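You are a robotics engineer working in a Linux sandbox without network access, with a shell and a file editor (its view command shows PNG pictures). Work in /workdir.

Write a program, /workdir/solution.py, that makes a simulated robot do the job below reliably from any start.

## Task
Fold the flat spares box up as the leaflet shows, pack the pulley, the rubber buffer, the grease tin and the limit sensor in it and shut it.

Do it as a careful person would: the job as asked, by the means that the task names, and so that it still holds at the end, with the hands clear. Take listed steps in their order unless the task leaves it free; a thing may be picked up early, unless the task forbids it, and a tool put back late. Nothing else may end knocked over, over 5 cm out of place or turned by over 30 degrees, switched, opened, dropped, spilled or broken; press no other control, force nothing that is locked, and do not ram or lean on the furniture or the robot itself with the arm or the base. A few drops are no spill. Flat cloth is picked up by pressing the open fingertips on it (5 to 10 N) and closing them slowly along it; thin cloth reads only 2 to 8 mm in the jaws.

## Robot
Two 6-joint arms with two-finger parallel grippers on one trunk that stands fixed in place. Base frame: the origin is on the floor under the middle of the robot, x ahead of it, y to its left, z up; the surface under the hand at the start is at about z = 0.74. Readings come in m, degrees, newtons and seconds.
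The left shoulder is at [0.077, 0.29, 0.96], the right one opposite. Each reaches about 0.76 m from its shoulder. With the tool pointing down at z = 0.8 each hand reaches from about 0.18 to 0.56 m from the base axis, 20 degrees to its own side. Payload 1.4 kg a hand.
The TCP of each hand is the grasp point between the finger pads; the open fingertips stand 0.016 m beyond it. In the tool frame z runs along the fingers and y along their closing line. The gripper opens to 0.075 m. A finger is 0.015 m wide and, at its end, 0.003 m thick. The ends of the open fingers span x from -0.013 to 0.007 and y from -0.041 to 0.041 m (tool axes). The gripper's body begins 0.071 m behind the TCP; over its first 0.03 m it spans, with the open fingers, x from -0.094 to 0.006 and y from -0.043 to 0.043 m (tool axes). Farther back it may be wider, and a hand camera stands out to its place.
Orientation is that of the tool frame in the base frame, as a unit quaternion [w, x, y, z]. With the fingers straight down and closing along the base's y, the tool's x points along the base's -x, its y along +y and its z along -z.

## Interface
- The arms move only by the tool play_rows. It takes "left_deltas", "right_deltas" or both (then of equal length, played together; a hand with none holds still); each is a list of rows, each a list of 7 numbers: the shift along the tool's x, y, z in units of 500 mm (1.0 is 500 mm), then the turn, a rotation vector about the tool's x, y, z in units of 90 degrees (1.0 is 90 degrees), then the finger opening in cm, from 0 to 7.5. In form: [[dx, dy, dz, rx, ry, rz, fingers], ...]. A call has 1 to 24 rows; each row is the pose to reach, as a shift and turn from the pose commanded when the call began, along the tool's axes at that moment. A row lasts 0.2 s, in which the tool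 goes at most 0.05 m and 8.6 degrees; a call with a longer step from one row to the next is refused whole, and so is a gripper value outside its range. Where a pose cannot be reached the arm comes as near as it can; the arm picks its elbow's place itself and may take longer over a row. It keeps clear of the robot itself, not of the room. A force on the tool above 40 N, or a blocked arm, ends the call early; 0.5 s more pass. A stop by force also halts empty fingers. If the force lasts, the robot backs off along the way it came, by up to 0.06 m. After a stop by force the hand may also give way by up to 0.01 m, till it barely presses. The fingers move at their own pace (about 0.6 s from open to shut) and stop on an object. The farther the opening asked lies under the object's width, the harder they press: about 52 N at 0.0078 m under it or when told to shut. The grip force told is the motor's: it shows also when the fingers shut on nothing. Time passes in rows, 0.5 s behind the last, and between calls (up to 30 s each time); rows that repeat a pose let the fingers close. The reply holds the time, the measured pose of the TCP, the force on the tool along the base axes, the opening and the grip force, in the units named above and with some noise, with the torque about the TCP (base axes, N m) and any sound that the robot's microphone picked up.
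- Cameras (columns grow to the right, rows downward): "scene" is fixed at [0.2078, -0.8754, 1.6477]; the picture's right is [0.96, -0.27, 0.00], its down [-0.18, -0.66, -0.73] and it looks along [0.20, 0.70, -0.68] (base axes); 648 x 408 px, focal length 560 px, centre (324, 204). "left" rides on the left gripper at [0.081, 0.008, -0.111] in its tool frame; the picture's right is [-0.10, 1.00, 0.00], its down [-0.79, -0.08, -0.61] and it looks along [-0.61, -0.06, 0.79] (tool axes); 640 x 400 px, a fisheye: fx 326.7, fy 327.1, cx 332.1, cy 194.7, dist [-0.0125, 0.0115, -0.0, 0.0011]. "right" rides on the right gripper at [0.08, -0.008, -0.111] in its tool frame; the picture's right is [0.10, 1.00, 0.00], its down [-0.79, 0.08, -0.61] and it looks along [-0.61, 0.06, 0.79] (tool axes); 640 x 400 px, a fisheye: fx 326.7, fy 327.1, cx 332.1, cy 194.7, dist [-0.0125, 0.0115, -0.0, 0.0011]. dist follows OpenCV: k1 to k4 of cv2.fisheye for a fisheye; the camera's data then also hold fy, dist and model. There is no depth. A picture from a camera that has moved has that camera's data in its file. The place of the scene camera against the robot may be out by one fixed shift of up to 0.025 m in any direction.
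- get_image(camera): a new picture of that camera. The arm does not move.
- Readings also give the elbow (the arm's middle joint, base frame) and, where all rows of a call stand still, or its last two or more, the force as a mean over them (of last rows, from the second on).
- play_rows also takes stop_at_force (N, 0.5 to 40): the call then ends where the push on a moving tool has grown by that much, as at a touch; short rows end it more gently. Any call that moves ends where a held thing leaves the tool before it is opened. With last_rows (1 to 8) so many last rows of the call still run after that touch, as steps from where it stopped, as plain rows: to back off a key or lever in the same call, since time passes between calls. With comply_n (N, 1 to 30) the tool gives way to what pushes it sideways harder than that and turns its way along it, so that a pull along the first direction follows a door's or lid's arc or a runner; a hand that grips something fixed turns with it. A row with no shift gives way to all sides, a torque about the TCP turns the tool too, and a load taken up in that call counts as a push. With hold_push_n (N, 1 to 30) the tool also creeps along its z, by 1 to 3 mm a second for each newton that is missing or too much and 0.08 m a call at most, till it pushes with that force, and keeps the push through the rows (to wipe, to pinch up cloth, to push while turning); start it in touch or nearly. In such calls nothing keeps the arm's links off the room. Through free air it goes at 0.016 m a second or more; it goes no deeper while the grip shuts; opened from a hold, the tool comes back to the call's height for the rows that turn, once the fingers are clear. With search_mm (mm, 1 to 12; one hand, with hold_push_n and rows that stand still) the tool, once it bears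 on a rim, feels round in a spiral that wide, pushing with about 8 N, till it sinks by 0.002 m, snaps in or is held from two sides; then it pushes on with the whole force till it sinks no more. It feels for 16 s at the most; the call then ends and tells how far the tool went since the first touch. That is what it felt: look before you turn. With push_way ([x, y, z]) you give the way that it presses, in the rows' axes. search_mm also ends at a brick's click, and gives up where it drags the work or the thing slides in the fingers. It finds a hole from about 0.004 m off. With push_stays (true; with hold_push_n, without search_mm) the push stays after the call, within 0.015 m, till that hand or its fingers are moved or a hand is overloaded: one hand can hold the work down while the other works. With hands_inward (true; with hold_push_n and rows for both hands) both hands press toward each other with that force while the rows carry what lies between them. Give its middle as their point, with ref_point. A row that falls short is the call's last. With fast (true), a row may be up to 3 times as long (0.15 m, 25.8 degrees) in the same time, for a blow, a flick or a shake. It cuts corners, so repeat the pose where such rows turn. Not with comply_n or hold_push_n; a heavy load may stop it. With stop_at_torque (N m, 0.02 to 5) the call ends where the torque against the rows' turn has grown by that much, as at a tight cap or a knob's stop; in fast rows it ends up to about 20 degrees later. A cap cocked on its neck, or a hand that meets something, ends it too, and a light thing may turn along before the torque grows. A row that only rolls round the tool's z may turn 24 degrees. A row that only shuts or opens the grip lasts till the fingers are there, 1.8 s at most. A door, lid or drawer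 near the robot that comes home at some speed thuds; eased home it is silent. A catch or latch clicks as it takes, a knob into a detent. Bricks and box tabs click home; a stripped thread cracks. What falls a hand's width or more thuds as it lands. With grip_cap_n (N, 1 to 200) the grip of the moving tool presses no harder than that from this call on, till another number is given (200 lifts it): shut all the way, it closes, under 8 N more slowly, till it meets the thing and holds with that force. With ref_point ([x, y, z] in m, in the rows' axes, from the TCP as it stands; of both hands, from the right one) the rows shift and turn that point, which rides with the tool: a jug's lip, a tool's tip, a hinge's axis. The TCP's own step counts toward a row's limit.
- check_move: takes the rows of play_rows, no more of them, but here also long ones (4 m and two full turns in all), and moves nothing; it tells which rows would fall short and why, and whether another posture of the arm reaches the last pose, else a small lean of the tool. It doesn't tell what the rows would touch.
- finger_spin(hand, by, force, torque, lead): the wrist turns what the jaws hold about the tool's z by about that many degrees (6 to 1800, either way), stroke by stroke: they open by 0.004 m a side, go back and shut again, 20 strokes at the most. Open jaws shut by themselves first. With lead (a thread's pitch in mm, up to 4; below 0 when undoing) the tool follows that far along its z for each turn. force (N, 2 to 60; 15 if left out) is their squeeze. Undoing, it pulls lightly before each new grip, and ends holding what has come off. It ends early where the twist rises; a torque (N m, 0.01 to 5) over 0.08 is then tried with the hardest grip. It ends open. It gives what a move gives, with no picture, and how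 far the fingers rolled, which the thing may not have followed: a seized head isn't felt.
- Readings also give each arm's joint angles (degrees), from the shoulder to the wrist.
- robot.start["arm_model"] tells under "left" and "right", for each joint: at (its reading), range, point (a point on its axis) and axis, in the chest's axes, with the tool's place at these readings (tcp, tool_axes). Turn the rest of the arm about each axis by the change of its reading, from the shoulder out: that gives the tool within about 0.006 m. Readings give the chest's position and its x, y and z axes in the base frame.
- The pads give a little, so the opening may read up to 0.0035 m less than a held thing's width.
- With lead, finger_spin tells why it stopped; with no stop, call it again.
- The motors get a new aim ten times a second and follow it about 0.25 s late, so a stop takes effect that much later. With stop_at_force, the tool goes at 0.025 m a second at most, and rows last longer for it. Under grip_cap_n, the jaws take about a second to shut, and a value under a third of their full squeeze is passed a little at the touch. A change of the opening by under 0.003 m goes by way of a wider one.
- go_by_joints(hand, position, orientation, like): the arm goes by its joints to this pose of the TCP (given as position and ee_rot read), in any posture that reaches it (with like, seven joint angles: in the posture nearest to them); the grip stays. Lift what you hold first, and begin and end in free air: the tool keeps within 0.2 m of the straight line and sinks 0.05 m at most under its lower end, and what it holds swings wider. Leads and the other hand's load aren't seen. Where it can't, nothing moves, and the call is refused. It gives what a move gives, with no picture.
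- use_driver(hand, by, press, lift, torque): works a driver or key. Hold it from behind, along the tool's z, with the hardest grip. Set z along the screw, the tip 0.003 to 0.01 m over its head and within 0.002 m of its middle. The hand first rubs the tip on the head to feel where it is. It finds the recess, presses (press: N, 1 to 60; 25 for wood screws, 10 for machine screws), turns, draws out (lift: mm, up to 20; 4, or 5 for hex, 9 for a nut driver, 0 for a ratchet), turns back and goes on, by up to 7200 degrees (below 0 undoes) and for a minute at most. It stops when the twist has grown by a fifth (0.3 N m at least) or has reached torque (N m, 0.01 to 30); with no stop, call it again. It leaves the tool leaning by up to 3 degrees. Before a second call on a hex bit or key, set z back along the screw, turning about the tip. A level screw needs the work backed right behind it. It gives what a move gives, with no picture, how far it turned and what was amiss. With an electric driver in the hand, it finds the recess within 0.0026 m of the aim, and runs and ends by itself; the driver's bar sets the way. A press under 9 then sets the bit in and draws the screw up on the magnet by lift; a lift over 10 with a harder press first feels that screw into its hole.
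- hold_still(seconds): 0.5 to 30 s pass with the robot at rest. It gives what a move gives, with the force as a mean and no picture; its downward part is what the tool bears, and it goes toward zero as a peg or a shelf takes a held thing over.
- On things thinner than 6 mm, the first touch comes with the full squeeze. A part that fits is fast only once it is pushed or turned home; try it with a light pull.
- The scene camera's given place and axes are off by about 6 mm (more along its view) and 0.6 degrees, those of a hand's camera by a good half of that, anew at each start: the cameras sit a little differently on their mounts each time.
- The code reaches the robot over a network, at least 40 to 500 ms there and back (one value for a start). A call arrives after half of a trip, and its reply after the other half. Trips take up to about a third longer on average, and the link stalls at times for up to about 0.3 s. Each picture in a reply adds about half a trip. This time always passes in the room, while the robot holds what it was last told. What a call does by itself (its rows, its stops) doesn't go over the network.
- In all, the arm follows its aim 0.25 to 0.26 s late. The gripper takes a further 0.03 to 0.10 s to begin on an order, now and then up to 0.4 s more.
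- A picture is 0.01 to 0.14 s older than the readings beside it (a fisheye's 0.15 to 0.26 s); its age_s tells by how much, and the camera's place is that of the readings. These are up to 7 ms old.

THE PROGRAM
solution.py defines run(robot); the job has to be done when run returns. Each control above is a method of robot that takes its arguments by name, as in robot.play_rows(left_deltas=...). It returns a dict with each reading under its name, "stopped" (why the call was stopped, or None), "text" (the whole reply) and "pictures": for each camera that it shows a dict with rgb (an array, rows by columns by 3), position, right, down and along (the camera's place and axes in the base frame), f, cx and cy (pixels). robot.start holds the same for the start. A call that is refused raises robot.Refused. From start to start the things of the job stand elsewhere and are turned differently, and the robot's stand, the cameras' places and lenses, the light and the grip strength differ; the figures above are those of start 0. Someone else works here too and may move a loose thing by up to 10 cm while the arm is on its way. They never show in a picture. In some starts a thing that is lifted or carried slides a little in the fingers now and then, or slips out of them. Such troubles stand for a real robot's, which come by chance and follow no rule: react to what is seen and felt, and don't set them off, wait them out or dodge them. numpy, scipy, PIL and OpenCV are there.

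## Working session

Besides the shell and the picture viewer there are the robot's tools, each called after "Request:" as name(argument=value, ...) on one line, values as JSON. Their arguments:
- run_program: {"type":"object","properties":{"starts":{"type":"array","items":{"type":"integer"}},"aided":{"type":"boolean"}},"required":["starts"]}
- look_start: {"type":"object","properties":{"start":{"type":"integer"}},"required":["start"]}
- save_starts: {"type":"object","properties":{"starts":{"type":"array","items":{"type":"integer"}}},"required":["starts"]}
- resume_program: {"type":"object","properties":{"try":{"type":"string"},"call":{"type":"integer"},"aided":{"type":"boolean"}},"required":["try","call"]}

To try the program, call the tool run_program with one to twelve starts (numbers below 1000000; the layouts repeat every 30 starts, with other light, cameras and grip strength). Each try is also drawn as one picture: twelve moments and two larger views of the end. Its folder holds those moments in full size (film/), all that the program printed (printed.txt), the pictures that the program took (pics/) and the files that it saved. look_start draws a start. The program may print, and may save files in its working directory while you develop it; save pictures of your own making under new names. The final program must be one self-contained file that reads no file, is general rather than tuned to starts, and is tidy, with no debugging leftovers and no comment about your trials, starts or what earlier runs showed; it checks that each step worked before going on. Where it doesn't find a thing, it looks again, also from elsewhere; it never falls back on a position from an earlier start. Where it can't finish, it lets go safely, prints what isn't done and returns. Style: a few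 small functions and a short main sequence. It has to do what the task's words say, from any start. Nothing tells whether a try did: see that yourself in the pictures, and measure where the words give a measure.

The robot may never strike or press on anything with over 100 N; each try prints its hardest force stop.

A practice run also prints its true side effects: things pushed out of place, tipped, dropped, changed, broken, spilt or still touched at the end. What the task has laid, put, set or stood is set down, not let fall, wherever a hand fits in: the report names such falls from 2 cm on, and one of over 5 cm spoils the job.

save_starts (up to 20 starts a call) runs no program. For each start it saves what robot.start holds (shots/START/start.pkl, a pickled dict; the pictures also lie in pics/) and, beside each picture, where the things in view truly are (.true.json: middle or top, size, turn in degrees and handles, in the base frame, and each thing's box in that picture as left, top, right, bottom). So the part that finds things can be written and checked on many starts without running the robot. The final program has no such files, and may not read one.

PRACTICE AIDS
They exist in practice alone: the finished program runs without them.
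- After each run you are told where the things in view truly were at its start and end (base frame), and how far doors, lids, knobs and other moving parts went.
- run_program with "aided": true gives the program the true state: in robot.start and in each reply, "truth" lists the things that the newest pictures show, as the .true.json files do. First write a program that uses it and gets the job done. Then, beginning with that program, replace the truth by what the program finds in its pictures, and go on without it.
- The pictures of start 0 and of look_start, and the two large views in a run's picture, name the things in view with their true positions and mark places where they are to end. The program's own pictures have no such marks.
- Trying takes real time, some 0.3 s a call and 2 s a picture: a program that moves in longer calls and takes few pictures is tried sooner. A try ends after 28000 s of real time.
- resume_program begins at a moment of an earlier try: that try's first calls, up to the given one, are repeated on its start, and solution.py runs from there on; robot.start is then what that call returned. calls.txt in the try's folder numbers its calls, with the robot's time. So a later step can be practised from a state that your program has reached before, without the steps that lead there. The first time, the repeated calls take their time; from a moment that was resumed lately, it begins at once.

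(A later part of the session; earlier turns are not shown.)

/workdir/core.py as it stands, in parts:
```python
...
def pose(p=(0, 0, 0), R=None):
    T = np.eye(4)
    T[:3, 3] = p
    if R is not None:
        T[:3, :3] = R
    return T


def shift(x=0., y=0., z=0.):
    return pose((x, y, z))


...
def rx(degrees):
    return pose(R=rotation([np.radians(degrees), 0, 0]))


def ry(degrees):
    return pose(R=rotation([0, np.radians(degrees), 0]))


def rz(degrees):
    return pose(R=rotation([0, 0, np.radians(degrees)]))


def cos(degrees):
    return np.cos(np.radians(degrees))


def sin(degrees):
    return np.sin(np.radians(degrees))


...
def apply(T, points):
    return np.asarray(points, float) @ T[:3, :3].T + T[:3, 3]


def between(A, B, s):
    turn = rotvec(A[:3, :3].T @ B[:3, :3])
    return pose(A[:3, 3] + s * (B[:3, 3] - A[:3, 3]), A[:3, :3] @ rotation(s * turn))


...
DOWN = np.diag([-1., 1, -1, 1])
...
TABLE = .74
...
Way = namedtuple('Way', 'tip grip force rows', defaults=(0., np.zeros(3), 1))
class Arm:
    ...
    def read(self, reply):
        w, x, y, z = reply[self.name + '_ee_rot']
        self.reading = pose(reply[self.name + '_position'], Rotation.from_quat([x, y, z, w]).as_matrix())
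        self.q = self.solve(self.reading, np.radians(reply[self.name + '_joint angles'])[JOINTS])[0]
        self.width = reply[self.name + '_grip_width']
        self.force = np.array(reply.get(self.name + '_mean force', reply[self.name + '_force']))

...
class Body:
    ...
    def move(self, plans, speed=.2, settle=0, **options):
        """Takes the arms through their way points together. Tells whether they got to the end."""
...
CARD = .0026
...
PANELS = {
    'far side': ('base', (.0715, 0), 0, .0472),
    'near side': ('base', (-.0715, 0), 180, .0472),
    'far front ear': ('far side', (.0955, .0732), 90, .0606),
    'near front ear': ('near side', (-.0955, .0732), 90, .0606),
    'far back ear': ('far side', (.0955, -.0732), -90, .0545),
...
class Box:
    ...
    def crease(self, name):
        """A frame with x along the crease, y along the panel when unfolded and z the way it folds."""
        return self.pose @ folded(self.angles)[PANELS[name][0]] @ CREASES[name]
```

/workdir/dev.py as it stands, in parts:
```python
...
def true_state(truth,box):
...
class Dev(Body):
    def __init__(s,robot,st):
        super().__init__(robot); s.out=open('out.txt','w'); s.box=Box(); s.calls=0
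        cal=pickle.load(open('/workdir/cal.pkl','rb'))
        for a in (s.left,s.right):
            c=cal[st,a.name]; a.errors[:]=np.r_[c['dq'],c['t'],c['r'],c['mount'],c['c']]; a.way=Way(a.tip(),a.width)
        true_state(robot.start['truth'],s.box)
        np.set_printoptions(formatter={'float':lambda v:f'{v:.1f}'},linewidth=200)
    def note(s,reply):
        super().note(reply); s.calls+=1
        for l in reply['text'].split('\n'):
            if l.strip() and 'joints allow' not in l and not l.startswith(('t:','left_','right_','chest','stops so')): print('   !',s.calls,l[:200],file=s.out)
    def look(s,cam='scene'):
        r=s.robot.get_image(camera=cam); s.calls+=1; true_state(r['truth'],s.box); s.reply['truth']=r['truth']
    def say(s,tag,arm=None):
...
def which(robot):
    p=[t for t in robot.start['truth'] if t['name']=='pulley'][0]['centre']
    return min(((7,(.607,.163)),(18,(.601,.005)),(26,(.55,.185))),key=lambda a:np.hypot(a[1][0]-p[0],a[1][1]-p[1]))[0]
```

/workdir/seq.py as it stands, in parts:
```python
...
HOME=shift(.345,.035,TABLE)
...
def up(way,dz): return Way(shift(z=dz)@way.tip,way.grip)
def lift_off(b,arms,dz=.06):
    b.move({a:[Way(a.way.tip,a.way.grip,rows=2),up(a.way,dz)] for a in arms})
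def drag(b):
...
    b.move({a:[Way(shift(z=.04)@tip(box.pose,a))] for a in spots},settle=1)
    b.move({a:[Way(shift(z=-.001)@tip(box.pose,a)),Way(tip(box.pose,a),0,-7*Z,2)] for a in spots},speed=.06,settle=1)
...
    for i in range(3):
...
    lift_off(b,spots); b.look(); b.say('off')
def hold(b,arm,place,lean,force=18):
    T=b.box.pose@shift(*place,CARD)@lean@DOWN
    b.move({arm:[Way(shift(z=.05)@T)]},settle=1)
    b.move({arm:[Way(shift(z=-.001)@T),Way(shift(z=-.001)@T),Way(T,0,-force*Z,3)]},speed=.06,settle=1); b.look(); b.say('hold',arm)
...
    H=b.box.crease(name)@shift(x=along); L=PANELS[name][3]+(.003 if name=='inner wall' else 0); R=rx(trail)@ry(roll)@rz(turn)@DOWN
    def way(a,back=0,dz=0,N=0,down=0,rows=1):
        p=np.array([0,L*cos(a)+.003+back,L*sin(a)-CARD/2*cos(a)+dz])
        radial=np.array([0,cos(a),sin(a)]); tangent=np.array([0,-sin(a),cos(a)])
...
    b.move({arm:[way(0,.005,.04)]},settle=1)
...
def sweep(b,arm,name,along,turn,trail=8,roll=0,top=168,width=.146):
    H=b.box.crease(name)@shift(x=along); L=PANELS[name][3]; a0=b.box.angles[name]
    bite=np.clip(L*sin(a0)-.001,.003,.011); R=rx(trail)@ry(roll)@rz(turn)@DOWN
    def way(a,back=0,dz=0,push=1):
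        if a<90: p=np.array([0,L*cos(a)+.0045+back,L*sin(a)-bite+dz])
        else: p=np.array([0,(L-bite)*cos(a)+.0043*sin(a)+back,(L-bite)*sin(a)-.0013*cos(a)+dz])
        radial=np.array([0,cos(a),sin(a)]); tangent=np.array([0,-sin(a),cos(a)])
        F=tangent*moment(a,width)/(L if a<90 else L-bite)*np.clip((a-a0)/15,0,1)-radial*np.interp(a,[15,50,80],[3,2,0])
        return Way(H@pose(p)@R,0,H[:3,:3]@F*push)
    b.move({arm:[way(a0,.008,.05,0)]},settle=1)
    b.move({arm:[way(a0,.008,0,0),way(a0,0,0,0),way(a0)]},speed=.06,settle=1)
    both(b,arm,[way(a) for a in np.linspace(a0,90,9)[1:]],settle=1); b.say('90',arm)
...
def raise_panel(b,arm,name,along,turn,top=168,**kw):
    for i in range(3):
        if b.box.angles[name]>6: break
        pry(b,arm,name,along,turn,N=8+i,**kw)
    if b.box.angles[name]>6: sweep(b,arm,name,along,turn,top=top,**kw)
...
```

Request:
run_program(starts=[18,26,7], aided=true)

```text
start 18: the program ran to its end; ended at 81 s after 52 calls; force stops 0; side effects: spares box is still touched; picture: runs/016_start18/film.png
truly, at the start (base frame, m): flat spares box middle [0.36, 0.019, 0.741], turned -175.0 degrees; pulley middle [0.601, 0.005, 0.749], turned 83.0 degrees; flat spares box inside top [0.36, 0.018, 0.743], turned -175.0 degrees; rubber buffer middle [0.531, 0.125, 0.749], turned -149.0 degrees; grease tin middle [0.634, 0.217, 0.749], turned -13.0 degrees; limit sensor middle [0.568, -0.074, 0.748], turned 68.0 degrees; flat spares box inner wall middle [0.347, 0.173, 0.741], turned to 0.0 degrees (shut 90.0, open 0.0); flat spares box wall top middle [0.349, 0.146, 0.741], turned to -0.0 degrees (shut 90.0, open 0.0); flat spares box front wall middle [0.351, 0.119, 0.741], turned to -0.0 degrees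 (shut 90.0, open 0.0); flat spares box back wall middle [0.369, -0.081, 0.741], turned to -0.0 degrees (shut 90.0, open 0.0); flat spares box right back ear middle [0.274, -0.088, 0.741], turned to 0.0 degrees (shut 90.0, open 0.0); flat spares box left front ear middle [0.446, 0.13, 0.741], turned to -0.0 degrees (shut 90.0, open 0.0); flat spares box right side middle [0.265, 0.011, 0.741], turned to -0.0 degrees (shut 90.0, open 0.0); flat spares box right front ear middle [0.257, 0.113, 0.741], turned to -0.0 degrees (shut 90.0, open 0.0); flat spares box lid middle [0.377, -0.175, 0.741], turned to 0.0 degrees (shut 90.0, open 0.0); flat spares box right lid wing middle [0.292, -0.185, 0.741], turned to 0.0 degrees (shut 90.0, open 0.0)
truly, at the end (base frame, m): flat spares box middle [0.368, 0.035, 0.741], turned 172.0 degrees; pulley middle [0.601, 0.005, 0.749], turned 83.0 degrees; flat spares box inside top [0.368, 0.033, 0.743], turned 172.0 degrees; rubber buffer middle [0.531, 0.125, 0.749], turned -149.0 degrees; grease tin middle [0.634, 0.217, 0.749], turned -13.0 degrees; limit sensor middle [0.568, -0.074, 0.748], turned 68.0 degrees; flat spares box back wall middle [0.355, -0.064, 0.742], turned to 0.4 degrees (shut 90.0, open 0.0); flat spares box right side middle [0.273, 0.047, 0.742], turned to 0.7 degrees (shut 90.0, open 0.0); flat spares box left back ear middle [0.449, -0.076, 0.744], turned to 1.2 degrees (shut 90.0, open 0.0); flat spares box right back ear middle [0.261, -0.051, 0.742], turned to 1.3 degrees (shut 90.0, open 0.0); flat spares box right front ear middle [0.287, 0.149, 0.742], turned to 0.0 degrees (shut 90.0, open 0.0); flat spares box lid middle [0.342, -0.159, 0.742], turned to -0.4 degrees (shut 90.0, open 0.0);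 flat spares box left side middle [0.462, 0.023, 0.743], turned to 4.7 degrees (shut 90.0, open 0.0); flat spares box left lid wing middle [0.426, -0.173, 0.742], turned to 0.1 degrees (shut 90.0, open 0.0); flat spares box right lid wing middle [0.258, -0.15, 0.742], turned to 0.1 degrees (shut 90.0, open 0.0); flat spares box front wall middle [0.381, 0.134, 0.742], turned to 0.1 degrees (shut 90.0, open 0.0)
truly, parts that move: flat spares box inner wall turns from 90 (shut) to 0 (open) degrees: 0 at the start, 0 to 0 on the way, 0 at the end; flat spares box wall top turns from 90 (shut) to 0 (open) degrees: -0 at the start, -0 to 0.2 on the way, 0 at the end; flat spares box front wall turns from 90 (shut) to 0 (open) degrees: -0 at the start, -0 to 0.3 on the way, 0.1 at the end; flat spares box back wall turns from 90 (shut) to 0 (open) degrees: -0 at the start, -0 to 3.9 on the way, 0.4 at the end; flat spares box right back ear turns from 90 (shut) to 0 (open) degrees: 0 at the start, 0 to 3.6 on the way, 1.3 at the end; flat spares box left front ear turns from 90 (shut) to 0 (open) degrees: -0 at the start, -0.1 to 0.2 on the way, -0.1 at the end; flat spares box right side turns from 90 (shut) to 0 (open) degrees: -0 at the start, -0 to 2.3 on the way, 0.7 at the end; flat spares box right front ear turns from 90 (shut) to 0 (open) degrees: -0 at the start, -0 to 0.1 on the way, 0 at the end

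start 26: the program ran to its end; ended at 82 s after 52 calls; force stops 0; side effects: spares box is still touched; picture: runs/016_start26/film.png
truly, at the start (base frame, m): flat spares box middle [0.351, 0.028, 0.741], turned 170.0 degrees; pulley middle [0.55, 0.185, 0.749], turned 179.0 degrees; flat spares box inside top [0.351, 0.027, 0.743], turned 170.0 degrees; rubber buffer middle [0.567, -0.119, 0.749], turned -114.0 degrees; grease tin middle [0.558, 0.03, 0.749], turned -34.0 degrees; limit sensor middle [0.595, 0.126, 0.748], turned 98.0 degrees; flat spares box back wall middle [0.333, -0.07, 0.741], turned to -0.0 degrees (shut 90.0, open 0.0); flat spares box lid middle [0.316, -0.164, 0.741], turned to 0.0 degrees (shut 90.0, open 0.0); flat spares box right lid wing middle [0.232, -0.152, 0.741], turned to 0.0 degrees (shut 90.0, open 0.0); flat spares box right back ear middle [0.24, -0.053, 0.741], turned to 0.0 degrees (shut 90.0, open 0.0); flat spares box left lid wing middle [0.399, -0.182, 0.741], turned to 0.0 degrees (shut 90.0, open 0.0); flat spares box left back ear middle [0.427, -0.086, 0.741], turned to 0.0 degrees (shut 90.0, open 0.0); flat spares box inner wall middle [0.378, 0.18, 0.741], turned to 0.0 degrees (shut 90.0, open 0.0); flat spares box wall top middle [0.373, 0.154, 0.741], turned to -0.0 degrees (shut 90.0, open 0.0); flat spares box right front ear middle [0.276, 0.146, 0.741], turned to -0.0 degrees (shut 90.0, open 0.0); flat spares box lid flap middle [0.3, -0.253, 0.741], turned to 0.0 degrees (shut 90.0, open 0.0)
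truly, at the end (base frame, m): flat spares box middle [0.364, 0.031, 0.741], turned 162.0 degrees; pulley middle [0.55, 0.185, 0.749], turned 179.0 degrees; flat spares box inside top [0.363, 0.029, 0.743], turned 162.0 degrees; rubber buffer middle [0.567, -0.119, 0.749], turned -114.0 degrees; grease tin middle [0.558, 0.03, 0.749], turned -34.0 degrees; limit sensor middle [0.595, 0.126, 0.748], turned 98.0 degrees; flat spares box back wall middle [0.333, -0.065, 0.742], turned to 0.4 degrees (shut 90.0, open 0.0); flat spares box right side middle [0.273, 0.06, 0.742], turned to 0.8 degrees (shut 90.0, open 0.0); flat spares box left back ear middle [0.424, -0.093, 0.742], turned to 1.2 degrees (shut 90.0, open 0.0); flat spares box right back ear middle [0.243, -0.035, 0.742], turned to 1.3 degrees (shut 90.0, open 0.0); flat spares box right front ear middle [0.305, 0.158, 0.742], turned to -0.0 degrees (shut 90.0, open 0.0); flat spares box lid middle [0.304, -0.155, 0.742], turned to -0.4 degrees (shut 90.0, open 0.0); flat spares box left side middle [0.455, 0.002, 0.742], turned to 1.0 degrees (shut 90.0, open 0.0); flat spares box left lid wing middle [0.384, -0.184, 0.742], turned to 0.0 degrees (shut 90.0, open 0.0); flat spares box right lid wing middle [0.222, -0.132, 0.742], turned to 0.0 degrees (shut 90.0, open 0.0); flat spares box front wall middle [0.395, 0.126, 0.742], turned to 0.1 degrees (shut 90.0, open 0.0)
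truly, parts that move: flat spares box back wall turns from 90 (shut) to 0 (open) degrees: -0 at the start, -0 to 3.9 on the way, 0.4 at the end; flat spares box lid turns from 90 (shut) to 0 (open) degrees: 0 at the start, -0.5 to 0 on the way, -0.4 at the end; flat spares box right lid wing turns from 90 (shut) to 0 (open) degrees: 0 at the start, 0 to 0.1 on the way, 0 at the end; flat spares box right back ear turns from 90 (shut) to 0 (open) degrees: 0 at the start, 0 to 3.7 on the way, 1.3 at the end; flat spares box left lid wing turns from 90 (shut) to 0 (open) degrees: 0 at the start, 0 to 0 on the way, 0 at the end; flat spares box left back ear turns from 90 (shut) to 0 (open) degrees: 0 at the start, 0 to 2.7 on the way, 1.2 at the end; flat spares box inner wall turns from 90 (shut) to 0 (open) degrees: 0 at the start, 0 to 0 on the way, 0 at the end; flat spares box wall top turns from 90 (shut) to 0 (open) degrees: -0 at the start, -0 to 0.2 on the way, 0.1 at the end

start 7: the program ran to its end; ended at 98 s after 52 calls; force stops 0; side effects: spares box is still touched; picture: runs/016_start7/film.png
truly, at the start (base frame, m): flat spares box middle [0.352, 0.1, 0.741], turned 174.0 degrees; pulley middle [0.607, 0.163, 0.749], turned -166.0 degrees; flat spares box inside top [0.352, 0.099, 0.743], turned 174.0 degrees; rubber buffer middle [0.526, 0.173, 0.749], turned -25.0 degrees; grease tin middle [0.549, -0.06, 0.749], turned 99.0 degrees; limit sensor middle [0.546, -0.153, 0.748], turned -179.0 degrees; flat spares box front wall middle [0.362, 0.2, 0.741], turned to -0.0 degrees (shut 90.0, open 0.0); flat spares box wall top middle [0.365, 0.227, 0.741], turned to -0.0 degrees (shut 90.0, open 0.0); flat spares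 box inner wall middle [0.367, 0.253, 0.741], turned to 0.0 degrees (shut 90.0, open 0.0); flat spares box left front ear middle [0.457, 0.193, 0.741], turned to -0.0 degrees (shut 90.0, open 0.0); flat spares box right front ear middle [0.268, 0.212, 0.741], turned to -0.0 degrees (shut 90.0, open 0.0); flat spares box left side middle [0.446, 0.091, 0.741], turned to -0.0 degrees (shut 90.0, open 0.0); flat spares box right side middle [0.257, 0.11, 0.741], turned to -0.0 degrees (shut 90.0, open 0.0); white guide roller middle [0.375, 0.39, 0.746], turned -90.0 degrees; white guide roller middle [0.45, 0.39, 0.746], turned -90.0 degrees; flat spares box back wall middle [0.342, 0.0, 0.741], turned to -0.0 degrees (shut 90.0, open 0.0)
truly, at the end (base frame, m): flat spares box middle [0.373, 0.037, 0.741], turned 168.0 degrees; pulley middle [0.607, 0.163, 0.749], turned -166.0 degrees; flat spares box inside top [0.372, 0.035, 0.743], turned 168.0 degrees; rubber buffer middle [0.526, 0.173, 0.749], turned -25.0 degrees; grease tin middle [0.549, -0.06, 0.749], turned 99.0 degrees; limit sensor middle [0.546, -0.153, 0.748], turned -179.0 degrees; flat spares box back wall middle [0.351, -0.061, 0.742], turned to 0.3 degrees (shut 90.0, open 0.0); flat spares box right side middle [0.28, 0.057, 0.742], turned to 1.5 degrees (shut 90.0, open 0.0); flat spares box right back ear middle [0.259, -0.04, 0.743], turned to 1.3 degrees (shut 90.0, open 0.0); flat spares box left back ear middle [0.444, -0.081, 0.742], turned to 1.1 degrees (shut 90.0, open 0.0); flat spares box right front ear middle [0.302, 0.157, 0.743], turned to 1.2 degrees (shut 90.0, open 0.0); flat spares box lid middle [0.331, -0.154, 0.742], turned to -0.4 degrees (shut 90.0, open 0.0); flat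 spares box left side middle [0.466, 0.016, 0.742], turned to 0.1 degrees (shut 90.0, open 0.0); flat spares box right lid wing middle [0.247, -0.139, 0.742], turned to 0.1 degrees (shut 90.0, open 0.0); flat spares box left lid wing middle [0.413, -0.175, 0.742], turned to 0.1 degrees (shut 90.0, open 0.0); flat spares box front wall middle [0.394, 0.135, 0.742], turned to 0.0 degrees (shut 90.0, open 0.0)
truly, parts that move: flat spares box front wall turns from 90 (shut) to 0 (open) degrees: -0 at the start, -0.1 to -0 on the way, 0 at the end; flat spares box wall top turns from 90 (shut) to 0 (open) degrees: -0 at the start, -0 to 0.1 on the way, 0.1 at the end; flat spares box inner wall turns from 90 (shut) to 0 (open) degrees: 0 at the start, 0 to 0 on the way, 0 at the end; flat spares box left front ear turns from 90 (shut) to 0 (open) degrees: -0 at the start, -0 to 0.1 on the way, 0.1 at the end; flat spares box right front ear turns from 90 (shut) to 0 (open) degrees: -0 at the start, -0 to 1.3 on the way, 1.2 at the end; flat spares box left side turns from 90 (shut) to 0 (open) degrees: -0 at the start, -0 to 14.5 on the way, 0.1 at the end; flat spares box right side turns from 90 (shut) to 0 (open) degrees: -0 at the start, -0 to 3.2 on the way, 1.5 at the end; flat spares box back wall turns from 90 (shut) to 0 (open) degrees: -0 at the start, -0 to 5.7 on the way, 0.3 at the end
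```

```bash
cd /workdir && for s in 18 26 7; do echo == $s; cut -c1-200 runs/016_start$s/out.txt; done
```

```text
== 18
   ! 2 left joints allow a turn about the tool's z of: [150.0, -90.0]
   ! 2 right joints allow a turn about the tool's z of: [90.0, -150.0]
   ! 3 left joints allow a turn about the tool's z of: [150.0, -90.0]
   ! 3 right joints allow a turn about the tool's z of: [90.0, -150.0]
3 pressed [  0.1523 102.5846   0.4036] w0.0 F[0.5 1.1 5.6]  B[360.0937  19.2216] 4.9 
   ! 4 left joints allow a turn about the tool's z of: [150.0, -90.0]
   ! 4 right joints allow a turn about the tool's z of: [90.0, -150.0]
4 dragged [  1.0608 104.249    0.5117] w0.0 F[ 3.9 -3.6  2.9]  B[347.4647  30.639 ] 1.9 
   ! 5 left joints allow a turn about the tool's z of: [150.0, -90.0]
   ! 5 right joints allow a turn about the tool's z of: [90.0, -150.0]
6 off   B[347.4647  30.639 ] 1.9 
   ! 7 left joints allow a turn about the tool's z of: [150.0, -90.0]
   ! 7 right joints allow a turn about the tool's z of: [90.0, -150.0]
   ! 8 left joints allow a turn about the tool's z of: [150.0, -90.0]
   ! 8 right joints allow a turn about the tool's z of: [90.0, -150.0]
8 pressed [ -2.2091 100.9967   0.4214] w0.0 F[-1.8  2.3  3.5]  B[347.6679  30.6289] 1.9 
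   ! 9 left joints allow a turn about the tool's z of: [150.0, -90.0]
   ! 9 right joints allow a turn about the tool's z of: [90.0, -150.0]
9 dragged [ -0.8743 102.376    0.4591] w0.0 F[ 4.5 -3.4  7.8]  B[347.0813  32.4712] 1.4 
   ! 10 left joints allow a turn about the tool's z of: [150.0, -90.0]
   ! 10 right joints allow a turn about the tool's z of: [90.0, -150.0]
11 off   B[347.0813  32.4712] 1.4 
   ! 12 left joints allow a turn about the tool's z of: [150.0, -90.0]
   ! 13 right joints allow a turn about the tool's z of: [90.0, -150.0]
   ! 14 right joints allow a turn about the tool's z of: [90.0, -150.0]
15 hold [ -1.7234 -70.8913  -3.7085] w0.0 F[-1.3 -1.7 27.7]  B[347.167   32.3627] 1.4 
   ! 16 left joints allow a turn about the tool's z of: [60.0, -180.0]
   ! 17 left joints allow a turn about the tool's z of: [60.0, -180.0]
17 down [122.8521  27.7212  -1.578 ] w0.0 F[-5.3  3.4  4.6]  B[347.2439  32.4532] 1.4 
   ! 18 left joints allow a turn about the tool's z of: [60.0, -180.0]
18 in [117.8982  27.8726  -2.8032] w0.0 F[ 9.7  2.3 10.9]  B[347.2439  32.4532] 1.4 
   ! 19 left joints allow a turn about the tool's z of: [60.0, -180.0]
19 up [116.0935  25.4076  19.7606] w0.0 F[10.   0.2 -6.1] FS=15 FBE=3 NBE=4 back=4 B[347.1184  32.3073] 1.4 t4
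   ! 20 left joints allow a turn about the tool's z of: [60.0, -180.0]
21 off [134.0925  19.4154  45.0034] w0.0 F[-1.8  0.6 -2.2] NBE=2 B[346.9051  32.6222] 1.4 
   ! 22 left joints allow a turn about the tool's z of: [60.0, -180.0]
   ! 23 left joints allow a turn about the tool's z of: [60.0, -180.0]
23 down [123.986   26.1328  -1.2295] w0.0 F[-7.7  4.8  5.1] NBE=2 B[347.0165  32.6261] 1.4 
   ! 24 left joints allow a turn about the tool's z of: [60.0, -180.0]
24 in [117.4416  24.8825  -2.9133] w0.0 F[10.7  3.2 11.6] NBE=2 B[347.0165  32.6261] 1.4 
   ! 25 left joints allow a turn about the tool's z of: [60.0, -180.0]
25 up [114.843   23.0827  18.999 ] w0.0 F[15.2 -1.2 -5.7] FS=18 FBE=2 NBE=3 back=3 B[346.8247  32.4097] 1.4 t3
   ! 26 left joints allow a turn about the tool's z of: [60.0, -180.0]
27 off [135.8509  19.7098  45.7085] w0.0 F[-4.1  1.4 -1.8] FS=2 NBE=2 B[346.7429  32.6985] 1.5 
   ! 28 left joints allow a turn about the tool's z of: [60.0, -180.0]
   ! 29 left joints allow a turn about the tool's z of: [60.0, -180.0]
29 down [122.2988  26.2849  -1.4663] w0.0 F[-3.9  2.1  5.4] FS=2 NBE=2 B[346.7429  32.6985] 1.5 
   ! 30 left joints allow a turn about the tool's z of: [60.0, -170.0]
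30 in [115.8069  26.1254  -3.1066] w0.0 F[11.2  4.6 11.7] FS=2 NBE=2 B[346.7429  32.6989] 1.5 
   ! 31 left joints allow a turn about the tool's z of: [60.0, -180.0]
31 up [114.4116  25.5201  17.0863] w0.0 F[14.4 -1.7 -4.3] FS=21 NBE=2 back=2 B[346.2888  32.5867] 1.6 t1
   ! 32 left joints allow a turn about the tool's z of: [60.0, -180.0]
33 off [132.3066  19.8493  45.1187] w0.0 F[-2.1  1.8 -1.6] FS=5 NBE=2 B[345.9002  32.7309] 1.8 
   ! 34 left joints allow a turn about the tool's z of: [60.0, -180.0]
   ! 35 left joints allow a turn about the tool's z of: [50.0, -160.0]
   ! 36 left joints allow a turn about the tool's z of: [20.0, -160.0]
36 down [-126.0658   27.892    -2.6563] w0.0 F[-2.   4.5  3.9] FS=5 NBE=2 B[346.0209  32.8259] 1.8 
   ! 37 left joints allow a turn about the tool's z of: [80.0, -160.0]
37 in [-116.0727   27.4211   -0.901 ] w0.0 F[-10.6   2.7   0.5] FS=5 NS=2 B[349.0752  33.6354] 0.4 
   ! 38 left joints allow a turn about the tool's z of: [80.0, -160.0]
38 up [-96.9115  23.214   25.6136] w0.0 F[-0.2 -1.6 -3.9] FS=5 B[350.1649  34.3045] -0.1 
   ! 39 left joints allow a turn about the tool's z of: [60.0, -160.0]
40 off [-130.9684   18.2321   43.9748] w0.0 F[ 3.1 -1.1 -3.3] FS=5 B[350.2081  34.2976] -0.1 
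   ! 41 left joints allow a turn about the tool's z of: [60.0, -160.0]
   ! 42 left joints allow a turn about the tool's z of: [30.0, -160.0]
42 down [-125.4547   29.3981   -1.2228] w0.0 F[-4.7  3.   2.6] FS=5 B[350.2081  34.2976] -0.1 
   ! 43 left joints allow a turn about the tool's z of: [70.0, -170.0]
43 in [-115.6355   27.0015    0.6676] w0.0 F[-12.    3.2   2.8] FS=5 NS=2 B[356.8097  35.3507] -2.9 
   ! 44 left joints allow a turn about the tool's z of: [70.0, -170.0]
44 up [-95.7828  22.8092  25.5994] w0.0 F[-0.7 -0.3 -4. ] FS=5 B[357.5653  35.412 ] -3.1 
   ! 45 left joints allow a turn about the tool's z of: [80.0, -160.0]
46 off [-134.9834   16.6513   45.3959] w0.0 F[ 1.5 -1.4 -2.7] FS=5 B[357.6177  35.3851] -3.2 
   ! 47 left joints allow a turn about the tool's z of: [70.0, -170.0]
   ! 48 left joints allow a turn about the tool's z of: [30.0, -170.0]
48 down [-128.1428   26.6595   -1.4386] w0.0 F[-0.4  0.6  3. ] FS=5 B[357.585   35.4832] -3.1 
   ! 49 left joints allow a turn about the tool's z of: [70.0, -170.0]
49 in [-115.4858   27.4513   -0.0796] w0.0 F[-9.7  2.2 -3. ] FS=5 B[366.8118  34.9302] -7.0 
   ! 50 left joints allow a turn about the tool's z of: [70.0, -170.0]
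50 up [-94.9363  21.2969  26.5037] w0.0 F[-1.7  1.2 -1.2] FS=5 B[367.9334  34.9543] -7.5 
   ! 51 left joints allow a turn about the tool's z of: [70.0, -170.0]
52 off [-138.5313   12.9617   47.9401] w0.0 F[ 2.4 -0.9 -2. ] FS=5 B[367.9252  34.9974] -7.5 
== 26
   ! 2 left joints allow a turn about the tool's z of: [150.0, -90.0]
   ! 2 right joints allow a turn about the tool's z of: [80.0, -160.0]
   ! 3 left joints allow a turn about the tool's z of: [150.0, -90.0]
   ! 3 right joints allow a turn about the tool's z of: [80.0, -160.0]
3 pressed [ -1.1892 102.5365   0.033 ] w0.0 F[-3.5  1.4  3.3]  B[350.9373  28.3563] -10.3 
   ! 4 left joints allow a turn about the tool's z of: [150.0, -90.0]
   ! 4 right joints allow a turn about the tool's z of: [80.0, -160.0]
4 dragged [ -3.5803 101.9277   0.4654] w0.0 F[-2.9  2.9  5.9]  B[342.042   31.9446] -8.9 
   ! 5 left joints allow a turn about the tool's z of: [150.0, -90.0]
   ! 5 right joints allow a turn about the tool's z of: [80.0, -160.0]
6 off   B[341.7889  31.7692] -8.9 
   ! 7 left joints allow a turn about the tool's z of: [150.0, -90.0]
   ! 7 right joints allow a turn about the tool's z of: [80.0, -160.0]
   ! 8 left joints allow a turn about the tool's z of: [150.0, -90.0]
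   ! 8 right joints allow a turn about the tool's z of: [80.0, -160.0]
8 pressed [ -1.1569 102.2289   0.2791] w0.0 F[-5.3  2.6  4. ]  B[341.7889  31.7692] -8.9 
   ! 9 left joints allow a turn about the tool's z of: [150.0, -90.0]
   ! 9 right joints allow a turn about the tool's z of: [80.0, -160.0]
9 dragged [ -3.5391 101.619    0.5428] w0.0 F[-0.5  1.7  6.1]  B[341.9198  31.9949] -8.5 
   ! 10 left joints allow a turn about the tool's z of: [150.0, -90.0]
   ! 10 right joints allow a turn about the tool's z of: [80.0, -160.0]
11 off   B[340.9757  32.3467] -8.4 
   ! 12 left joints allow a turn about the tool's z of: [150.0, -90.0]
   ! 13 right joints allow a turn about the tool's z of: [70.0, -170.0]
   ! 14 right joints allow a turn about the tool's z of: [70.0, -170.0]
15 hold [ -1.0942 -73.2674  -3.6022] w0.0 F[-1.  -2.3 26. ]  B[341.013   32.4009] -8.4 
   ! 16 left joints allow a turn about the tool's z of: [50.0, -190.0]
   ! 17 left joints allow a turn about the tool's z of: [50.0, -190.0]
17 down [123.5662  27.8855  -1.383 ] w0.0 F[-2.5  1.7  4.5]  B[341.0086  32.3678] -8.4 
   ! 18 left joints allow a turn about the tool's z of: [50.0, -180.0]
18 in [118.9131  27.0754  -3.2266] w0.0 F[9.6 1.5 9.8]  B[341.0086  32.3678] -8.4 
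   ! 19 left joints allow a turn about the tool's z of: [50.0, -190.0]
19 up [95.3151 24.0761 16.8721] w0.0 F[ 7.7 -4.4 -3.2] NBE=2 B[340.9933  32.5259] -8.4 
   ! 20 left joints allow a turn about the tool's z of: [50.0, -190.0]
21 off [136.0699  21.6506  48.3364] w0.0 F[-5.3  3.2 -0.4] NBE=2 B[340.9939  32.5491] -8.4 
   ! 22 left joints allow a turn about the tool's z of: [50.0, -190.0]
   ! 23 left joints allow a turn about the tool's z of: [50.0, -190.0]
23 down [123.6102  25.5521  -1.4704] w0.0 F[ 5.8 -3.5  6.6] NBE=2 B[340.9939  32.5491] -8.4 
   ! 24 left joints allow a turn about the tool's z of: [50.0, -180.0]
24 in [118.1577  24.2612  -3.4974] w0.0 F[ 3.   5.5 10.4] NBE=2 B[340.9939  32.5491] -8.4 
   ! 25 left joints allow a turn about the tool's z of: [50.0, -180.0]
25 up [114.5047  22.5081  18.5394] w0.0 F[14.4 -3.4 -5.1] FS=15 FBE=3 NBE=4 back=4 B[340.9872  32.3802] -8.3 t4
   ! 26 left joints allow a turn about the tool's z of: [50.0, -190.0]
27 off [135.4145  19.1567  46.89  ] w0.0 F[-3.3  1.  -2.3] NBE=2 B[340.8158  32.9097] -8.2 
   ! 28 left joints allow a turn about the tool's z of: [50.0, -190.0]
   ! 29 left joints allow a turn about the tool's z of: [50.0, -190.0]
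29 down [121.9571  25.1213  -1.674 ] w0.0 F[-7.4  4.4  4.4] NBE=2 B[340.9244  32.9101] -8.2 
   ! 30 left joints allow a turn about the tool's z of: [50.0, -180.0]
30 in [115.406   24.5335  -4.1619] w0.0 F[ 9.9  1.5 13. ] NBE=2 B[340.9244  32.9101] -8.2 
   ! 31 left joints allow a turn about the tool's z of: [50.0, -180.0]
31 up [114.3832  22.5541  17.3882] w0.0 F[15.3 -3.2 -3.8] FS=16 NBE=3 back=3 B[340.2507  32.9443] -8.0 t3
   ! 32 left joints allow a turn about the tool's z of: [50.0, -190.0]
33 off [135.7295  19.3545  45.8294] w0.0 F[ 4.3 -3.5 -1.9] NBE=2 B[340.2561  32.9965] -8.0 
   ! 34 left joints allow a turn about the tool's z of: [50.0, -190.0]
   ! 35 left joints allow a turn about the tool's z of: [60.0, -170.0]
   ! 36 left joints allow a turn about the tool's z of: [20.0, -170.0]
36 down [-124.8809   27.4614   -0.7821] w0.0 F[-0.9  1.   2.6] NBE=2 B[340.13    33.0604] -7.9 
   ! 37 left joints allow a turn about the tool's z of: [70.0, -180.0]
37 in [-117.3769   27.552     0.3368] w0.0 F[-4.6 -0.7  0.3] NS=2 B[344.8281  33.2641] -9.7 
   ! 38 left joints allow a turn about the tool's z of: [70.0, -180.0]
38 up [-96.4006  22.0114  26.8205] w0.0 F[ 1.6 -3.3 -3.8]  B[345.3124  33.4901] -9.9 
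   ! 39 left joints allow a turn about the tool's z of: [70.0, -170.0]
40 off [-130.644    18.0383   46.4927] w0.0 F[ 1.1 -1.4 -2.5]  B[345.2806  33.4747] -9.9 
   ! 41 left joints allow a turn about the tool's z of: [70.0, -180.0]
   ! 42 left joints allow a turn about the tool's z of: [20.0, -180.0]
42 down [-125.9403   27.5184   -1.6367] w0.0 F[ 0.3 -1.7  4.7]  B[345.2806  33.4747] -9.9 
   ! 43 left joints allow a turn about the tool's z of: [60.0, -180.0]
43 in [-116.9645   26.652     0.6292] w0.0 F[-11.8   5.8   1.2] NS=2 B[352.7722  32.7938] -13.0 
   ! 44 left joints allow a turn about the tool's z of: [60.0, -180.0]
44 up [-96.6611  21.9026  26.275 ] w0.0 F[-0.9  1.1 -4.9]  B[353.3773  32.6239] -13.2 
   ! 45 left joints allow a turn about the tool's z of: [70.0, -180.0]
46 off [-134.7502   15.6162   46.7743] w0.0 F[ 3.2 -1.4 -2. ]  B[353.3084  32.6319] -13.2 
   ! 47 left joints allow a turn about the tool's z of: [60.0, -180.0]
   ! 48 left joints allow a turn about the tool's z of: [40.0, -180.0]
48 down [-126.9894   27.3166   -1.0232] w0.0 F[ 0.3 -0.3  3.3]  B[353.3084  32.6319] -13.2 
   ! 49 left joints allow a turn about the tool's z of: [50.0, -190.0]
49 in [-116.9947   26.0419    1.8424] w0.0 F[-11.4   6.3   1.6] NS=4 B[363.5372  30.8509] -17.7 
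   ! 50 left joints allow a turn about the tool's z of: [60.0, -190.0]
50 up [-95.264   19.9183  26.4558] w0.0 F[-0.6 -0.3 -3.4]  B[363.8239  30.8686] -18.0 
   ! 51 left joints allow a turn about the tool's z of: [60.0, -180.0]
52 off [-136.6122   12.6368   46.2927] w0.0 F[ 3.4 -2.7 -2.5]  B[363.8343  30.9291] -18.0 
== 7
   ! 2 left joints allow a turn about the tool's z of: [140.0, -100.0]
   ! 2 right joints allow a turn about the tool's z of: [80.0, -160.0]
   ! 3 left joints allow a turn about the tool's z of: [140.0, -100.0]
   ! 3 right joints allow a turn about the tool's z of: [80.0, -160.0]
3 pressed [  0.5423 100.7432   0.4664] w0.0 F[0.2 0.4 2.7]  B[351.7316 100.1087] -5.8 
   ! 4 left joints allow a turn about the tool's z of: [150.0, -90.0]
   ! 4 right joints allow a turn about the tool's z of: [90.0, -150.0]
4 dragged [-19.1375  82.2193  -1.1033] w0.0 F[-5.2  2.1  4.5]  B[355.8983  47.7046] -5.7 
   ! 5 left joints allow a turn about the tool's z of: [150.0, -90.0]
   ! 5 right joints allow a turn about the tool's z of: [90.0, -150.0]
6 off   B[355.8983  47.7046] -5.7 
   ! 7 left joints allow a turn about the tool's z of: [150.0, -90.0]
   ! 7 right joints allow a turn about the tool's z of: [90.0, -150.0]
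   ! 8 left joints allow a turn about the tool's z of: [150.0, -90.0]
   ! 8 right joints allow a turn about the tool's z of: [90.0, -150.0]
8 pressed [-1.8635 99.7359 -0.9153] w0.0 F[-3.6  0.9  3.8]  B[355.7711  47.6873] -5.7 
   ! 9 left joints allow a turn about the tool's z of: [150.0, -90.0]
   ! 9 right joints allow a turn about the tool's z of: [90.0, -150.0]
9 dragged [-4.2501 98.041  -0.7389] w0.0 F[ 6.  -1.4  2.4]  B[348.228   37.1551] -1.9 
   ! 10 left joints allow a turn about the tool's z of: [150.0, -90.0]
   ! 10 right joints allow a turn about the tool's z of: [90.0, -150.0]
11 off   B[348.3223  37.1698] -1.8 
   ! 12 left joints allow a turn about the tool's z of: [150.0, -90.0]
   ! 13 right joints allow a turn about the tool's z of: [80.0, -160.0]
   ! 14 right joints allow a turn about the tool's z of: [80.0, -150.0]
15 hold [ -1.289  -72.7716  -3.3527] w0.0 F[ 0.7  0.  21.3]  B[348.33    37.1538] -1.8 
   ! 16 left joints allow a turn about the tool's z of: [50.0, -180.0]
   ! 17 left joints allow a turn about the tool's z of: [50.0, -180.0]
17 down [123.5379  28.2171  -2.1518] w0.0 F[-8.9  4.2  6.2]  B[348.3105  37.1967] -1.8 
   ! 18 left joints allow a turn about the tool's z of: [60.0, -180.0]
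18 in [117.9307  25.8094  -3.6909] w0.0 F[ 9.1  0.6 11.4]  B[348.3105  37.1967] -1.8 
   ! 19 left joints allow a turn about the tool's z of: [60.0, -180.0]
19 up [115.2566  23.6564  20.2052] w0.0 F[13.4 -1.7 -4.1] FS=13 FBE=4 NBE=5 back=6 B[348.4227  36.8074] -1.9 t6
   ! 20 left joints allow a turn about the tool's z of: [50.0, -180.0]
21 off [133.1554  23.0316  43.7691] w0.0 F[-2.4  0.8 -3.3]  B[348.0856  37.191 ] -1.8 
   ! 22 left joints allow a turn about the tool's z of: [50.0, -180.0]
   ! 23 left joints allow a turn about the tool's z of: [50.0, -180.0]
23 down [122.5038  25.1769  -1.807 ] w0.0 F[-8.7  5.9  4.1]  B[348.1674  37.1899] -1.8 
   ! 24 left joints allow a turn about the tool's z of: [60.0, -180.0]
24 in [117.1504  24.8788  -3.4959] w0.0 F[ 9.7  2.1 10. ]  B[348.1674  37.1899] -1.8 
   ! 25 left joints allow a turn about the tool's z of: [60.0, -180.0]
25 up [114.7824  22.4968  19.4601] w0.0 F[15.1 -3.7 -5. ] FS=14 FBE=4 NBE=4 back=5 B[347.8835  36.9967] -1.7 t5
   ! 26 left joints allow a turn about the tool's z of: [50.0, -180.0]
27 off [133.5117  18.3124  47.4438] w0.0 F[-2.1  0.8 -2.5]  B[347.5674  37.3524] -1.6 
   ! 28 left joints allow a turn about the tool's z of: [50.0, -180.0]
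   ! 29 left joints allow a turn about the tool's z of: [50.0, -180.0]
29 down [122.4671  25.427   -1.8392] w0.0 F[-0.4  0.5  4.4]  B[347.5674  37.3523] -1.6 
   ! 30 left joints allow a turn about the tool's z of: [60.0, -180.0]
30 in [115.2648  23.6213  -4.6006] w0.0 F[12.1  2.  12.8]  B[347.5674  37.3523] -1.6 
   ! 31 left joints allow a turn about the tool's z of: [60.0, -180.0]
31 up [114.8896  21.5563  17.8891] w0.0 F[15.3 -2.6 -3.8] FS=14 FBE=3 NBE=4 back=4 B[347.0456  37.344 ] -1.4 t4
   ! 32 left joints allow a turn about the tool's z of: [50.0, -180.0]
33 off [135.1451  20.7148  44.035 ] w0.0 F[ 0.8 -1.8 -3.9]  B[346.662   37.4719] -1.1 
   ! 34 left joints allow a turn about the tool's z of: [50.0, -180.0]
   ! 35 left joints allow a turn about the tool's z of: [60.0, -170.0]
   ! 36 left joints allow a turn about the tool's z of: [20.0, -170.0]
36 down [-125.7357   26.4135   -1.7331] w0.0 F[0.8 0.9 3.2]  B[346.6786  37.5751] -1.2 
   ! 37 left joints allow a turn about the tool's z of: [70.0, -170.0]
37 in [-117.2986   27.1315   -2.0021] w0.0 F[-9.3  3.4  0.1]  B[351.46    38.1262] -3.1 
   ! 38 left joints allow a turn about the tool's z of: [70.0, -170.0]
38 up [-98.0672  24.1816  24.878 ] w0.0 F[-0.3 -0.2 -4.1]  B[351.9538  38.3479] -3.3 
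   ! 39 left joints allow a turn about the tool's z of: [80.0, -160.0]
40 off [-131.4103   17.0747   45.8308] w0.0 F[ 0.8  1.  -3. ]  B[351.9755  38.2742] -3.3 
   ! 41 left joints allow a turn about the tool's z of: [70.0, -170.0]
   ! 42 left joints allow a turn about the tool's z of: [20.0, -170.0]
42 down [-127.5502   27.393    -2.4467] w0.0 F[-1.3 -1.2  3. ]  B[351.9755  38.2742] -3.3 
   ! 43 left joints allow a turn about the tool's z of: [70.0, -170.0]
43 in [-116.9445   28.0278   -0.4372] w0.0 F[-10.3   4.3   0. ] NS=3 B[360.2065  38.2704] -6.8 
   ! 44 left joints allow a turn about the tool's z of: [70.0, -170.0]
44 up [-97.3203  22.7296  25.505 ] w0.0 F[ 0.2 -1.2 -5. ]  B[360.8507  38.4015] -7.1 
   ! 45 left joints allow a turn about the tool's z of: [70.0, -170.0]
46 off [-135.6512   13.945    45.2528] w0.0 F[ 2.1 -2.  -2. ]  B[360.8628  38.3684] -7.1 
   ! 47 left joints allow a turn about the tool's z of: [70.0, -180.0]
   ! 48 left joints allow a turn about the tool's z of: [40.0, -180.0]
48 down [-127.9973   27.4816   -2.2418] w0.0 F[-2.   1.1  2.4]  B[360.8628  38.3684] -7.1 
   ! 49 left joints allow a turn about the tool's z of: [60.0, -180.0]
49 in [-116.4448   27.2017    0.6538] w0.0 F[-9.6  4.   0.9] NS=3 B[371.9982  36.9566] -12.1 
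   ! 50 left joints allow a turn about the tool's z of: [60.0, -180.0]
50 up [-97.5416  21.1036  25.7256] w0.0 F[-0.1 -1.3 -4. ]  B[372.7548  36.7625] -12.4 
   ! 51 left joints allow a turn about the tool's z of: [70.0, -180.0]
52 off [-140.1463   11.4849   47.8839] w0.0 F[ 3.4 -2.3 -2. ]  B[372.7729  36.8316] -12.4 
```

```bash
cd /workdir && python3 - <<'EOF'
s=open('dev.py').read()
s=s.replace("if l.strip() and not l.startswith(('t:','left_','right_','chest','stops so')):","if l.strip() and 'joints allow' not in l and not l.startswith(('t:','left_','right_','chest','stops so')):")
s=s.replace("        true_state(robot.start['truth'],s.box)\n","        true_state(robot.start['truth'],s.box)\n        np.set_printoptions(formatter={'float':lambda v:f'{v:.1f}'},linewidth=200)\n")
open('dev.py','w').write(s)
s=open('seq.py').read()
a=s.index('def drag'); e=s.index('def hold')
s=s[:a]+'''def drag(b):
    box=b.box; spots={b.left:(0,.10,CARD),b.right:(0,-.15,CARD)}
    def tip(T,a): return pose(apply(T,spots[a]))@DOWN
    b.move({a:[Way(shift(z=.04)@tip(box.pose,a))] for a in spots},settle=1)
    b.move({a:[Way(shift(z=-.001)@tip(box.pose,a)),Way(tip(box.pose,a),0,-7*Z,2)] for a in spots},speed=.06,settle=1)
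    F={a:-7*Z for a in spots}
    b.move({a:[Way(tip(between(box.pose,HOME,s),a),0,F[a],2) for s in np.linspace(0,1,6)[1:]] for a in spots},speed=1,settle=1)
    for i in range(3):
        for a in spots: F[a]=F[a]+400*(tip(HOME,a)-a.tip())[:3,3]*[1,1,0]
        b.move({a:[Way(tip(HOME,a),0,F[a],2)] for a in spots},settle=1)
    b.say(f'dragged {F[b.left]} {F[b.right]}',b.left)
    b.move({a:[Way(pose(a.tip()[:3,3]*[1,1,0]+(TABLE+CARD)*Z)@DOWN,0,-5*Z,2)] for a in spots})
    lift_off(b,spots); b.look(); b.say('off')
'''+s[e:]
a=s.index('def pry'); e=s.index('def sweep')
s=s[:a]+'''def brace(holder,ways,share=.7):
    "the holder's way points that push back against these"
    w=holder.way
    return [Way(w.tip,w.grip,w.force*Z-share*k.force*[1,1,0],k.rows) for k in ways]
def both(b,arm,ways,**kw):
    other=b.left if arm is b.right else b.right
    return b.move({arm:ways,other:brace(other,ways)},**kw)
def moment(angle,width): return width*np.interp(angle,[0,20,90,150],[0,.65,.8,.95])
def pry(b,arm,name,along,turn,trail=8,roll=0,N=8,top=38,width=.146):
    H=b.box.crease(name)@shift(x=along); L=PANELS[name][3]+(.003 if name=='inner wall' else 0); R=rx(trail)@ry(roll)@rz(turn)@DOWN
    def way(a,back=0,dz=0,N=0,down=0,rows=1):
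        p=np.array([0,L*cos(a)+.003+back,L*sin(a)-CARD/2*cos(a)+dz])
        radial=np.array([0,cos(a),sin(a)]); tangent=np.array([0,-sin(a),cos(a)])
        return Way(H@pose(p)@R,0,H[:3,:3]@(tangent*moment(a,width)/L*(N>0)-radial*N-down*Z),rows)
    b.move({arm:[way(0,.005,.04)]},settle=1)
    b.move({arm:[way(0,.005,-.001),way(0,.005,-.001,0,4)]},speed=.06,settle=1)
    both(b,arm,[way(0,0,-.001,N+1,9,rows=3),way(0,0,-.001,N+1,4,rows=2)],settle=1); b.say('in',arm)
    both(b,arm,[way(0,0,0,N,0)]+[way(a,0,0,N*np.interp(a,[15,40],[1,.7])) for a in np.linspace(0,top,6)[1:]],settle=1); b.say('up',arm)
    both(b,arm,[way(top,.015,0),way(top,.02,.02)]); b.look(); b.say('off')
'''+s[e:]
s=s.replace("b.move({arm:[way(a) for a in np.linspace(a0,90,9)[1:]]},settle=1)","both(b,arm,[way(a) for a in np.linspace(a0,90,9)[1:]],settle=1)")
s=s.replace("b.move({arm:[way(a) for a in np.linspace(90,top,8)[1:]]},settle=2); b.say('top',arm); b.look(arm.name); b.look()","both(b,arm,[way(a) for a in np.linspace(90,top,8)[1:]],settle=2); b.say('top',arm)")
s=s.replace("b.move({arm:[way(a,push=(a-90)/(top-90)) for a in np.linspace(top,95,5)[1:]]+[way(95,.008,.05,0)]}); b.look(); b.say('off',arm)","both(b,arm,[way(a,push=(a-90)/(top-90)) for a in np.linspace(top,95,5)[1:]]+[way(95,.008,.05,0)]); b.look(); b.say('off')")
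s=s.replace("speed=.06,settle=1); b.say('engaged',arm)","speed=.06,settle=1)")
s=s.replace("N=8+2*i","N=8+i")
open('seq.py','w').write(s)
EOF
cat > solution.py <<'EOF'
import sys; sys.path.insert(0,'/workdir')
from seq import *
def run(robot):
    b=Dev(robot,which(robot)); b.look()
    drag(b)
    b.move({b.left:[up(b.left.way,.03)]})
    hold(b,b.right,(-.012,-.03),rx(30),22)
    raise_panel(b,b.left,'far side',-.02,0,roll=-16,top=150)
    b.move({b.left:[up(b.left.way,.02),Way(shift(0,.06,0)@b.left.way.tip)]})
    raise_panel(b,b.left,'near side',.02,180,roll=16,top=150)
EOF
sed -i 's/^def sweep(\(.*\)$/def sweep(\1/' seq.py; grep -n "def moment" seq.py
```

```text
31:def moment(angle,width): return width*np.interp(angle,[0,20,90,150],[0,.65,.8,.95])
```

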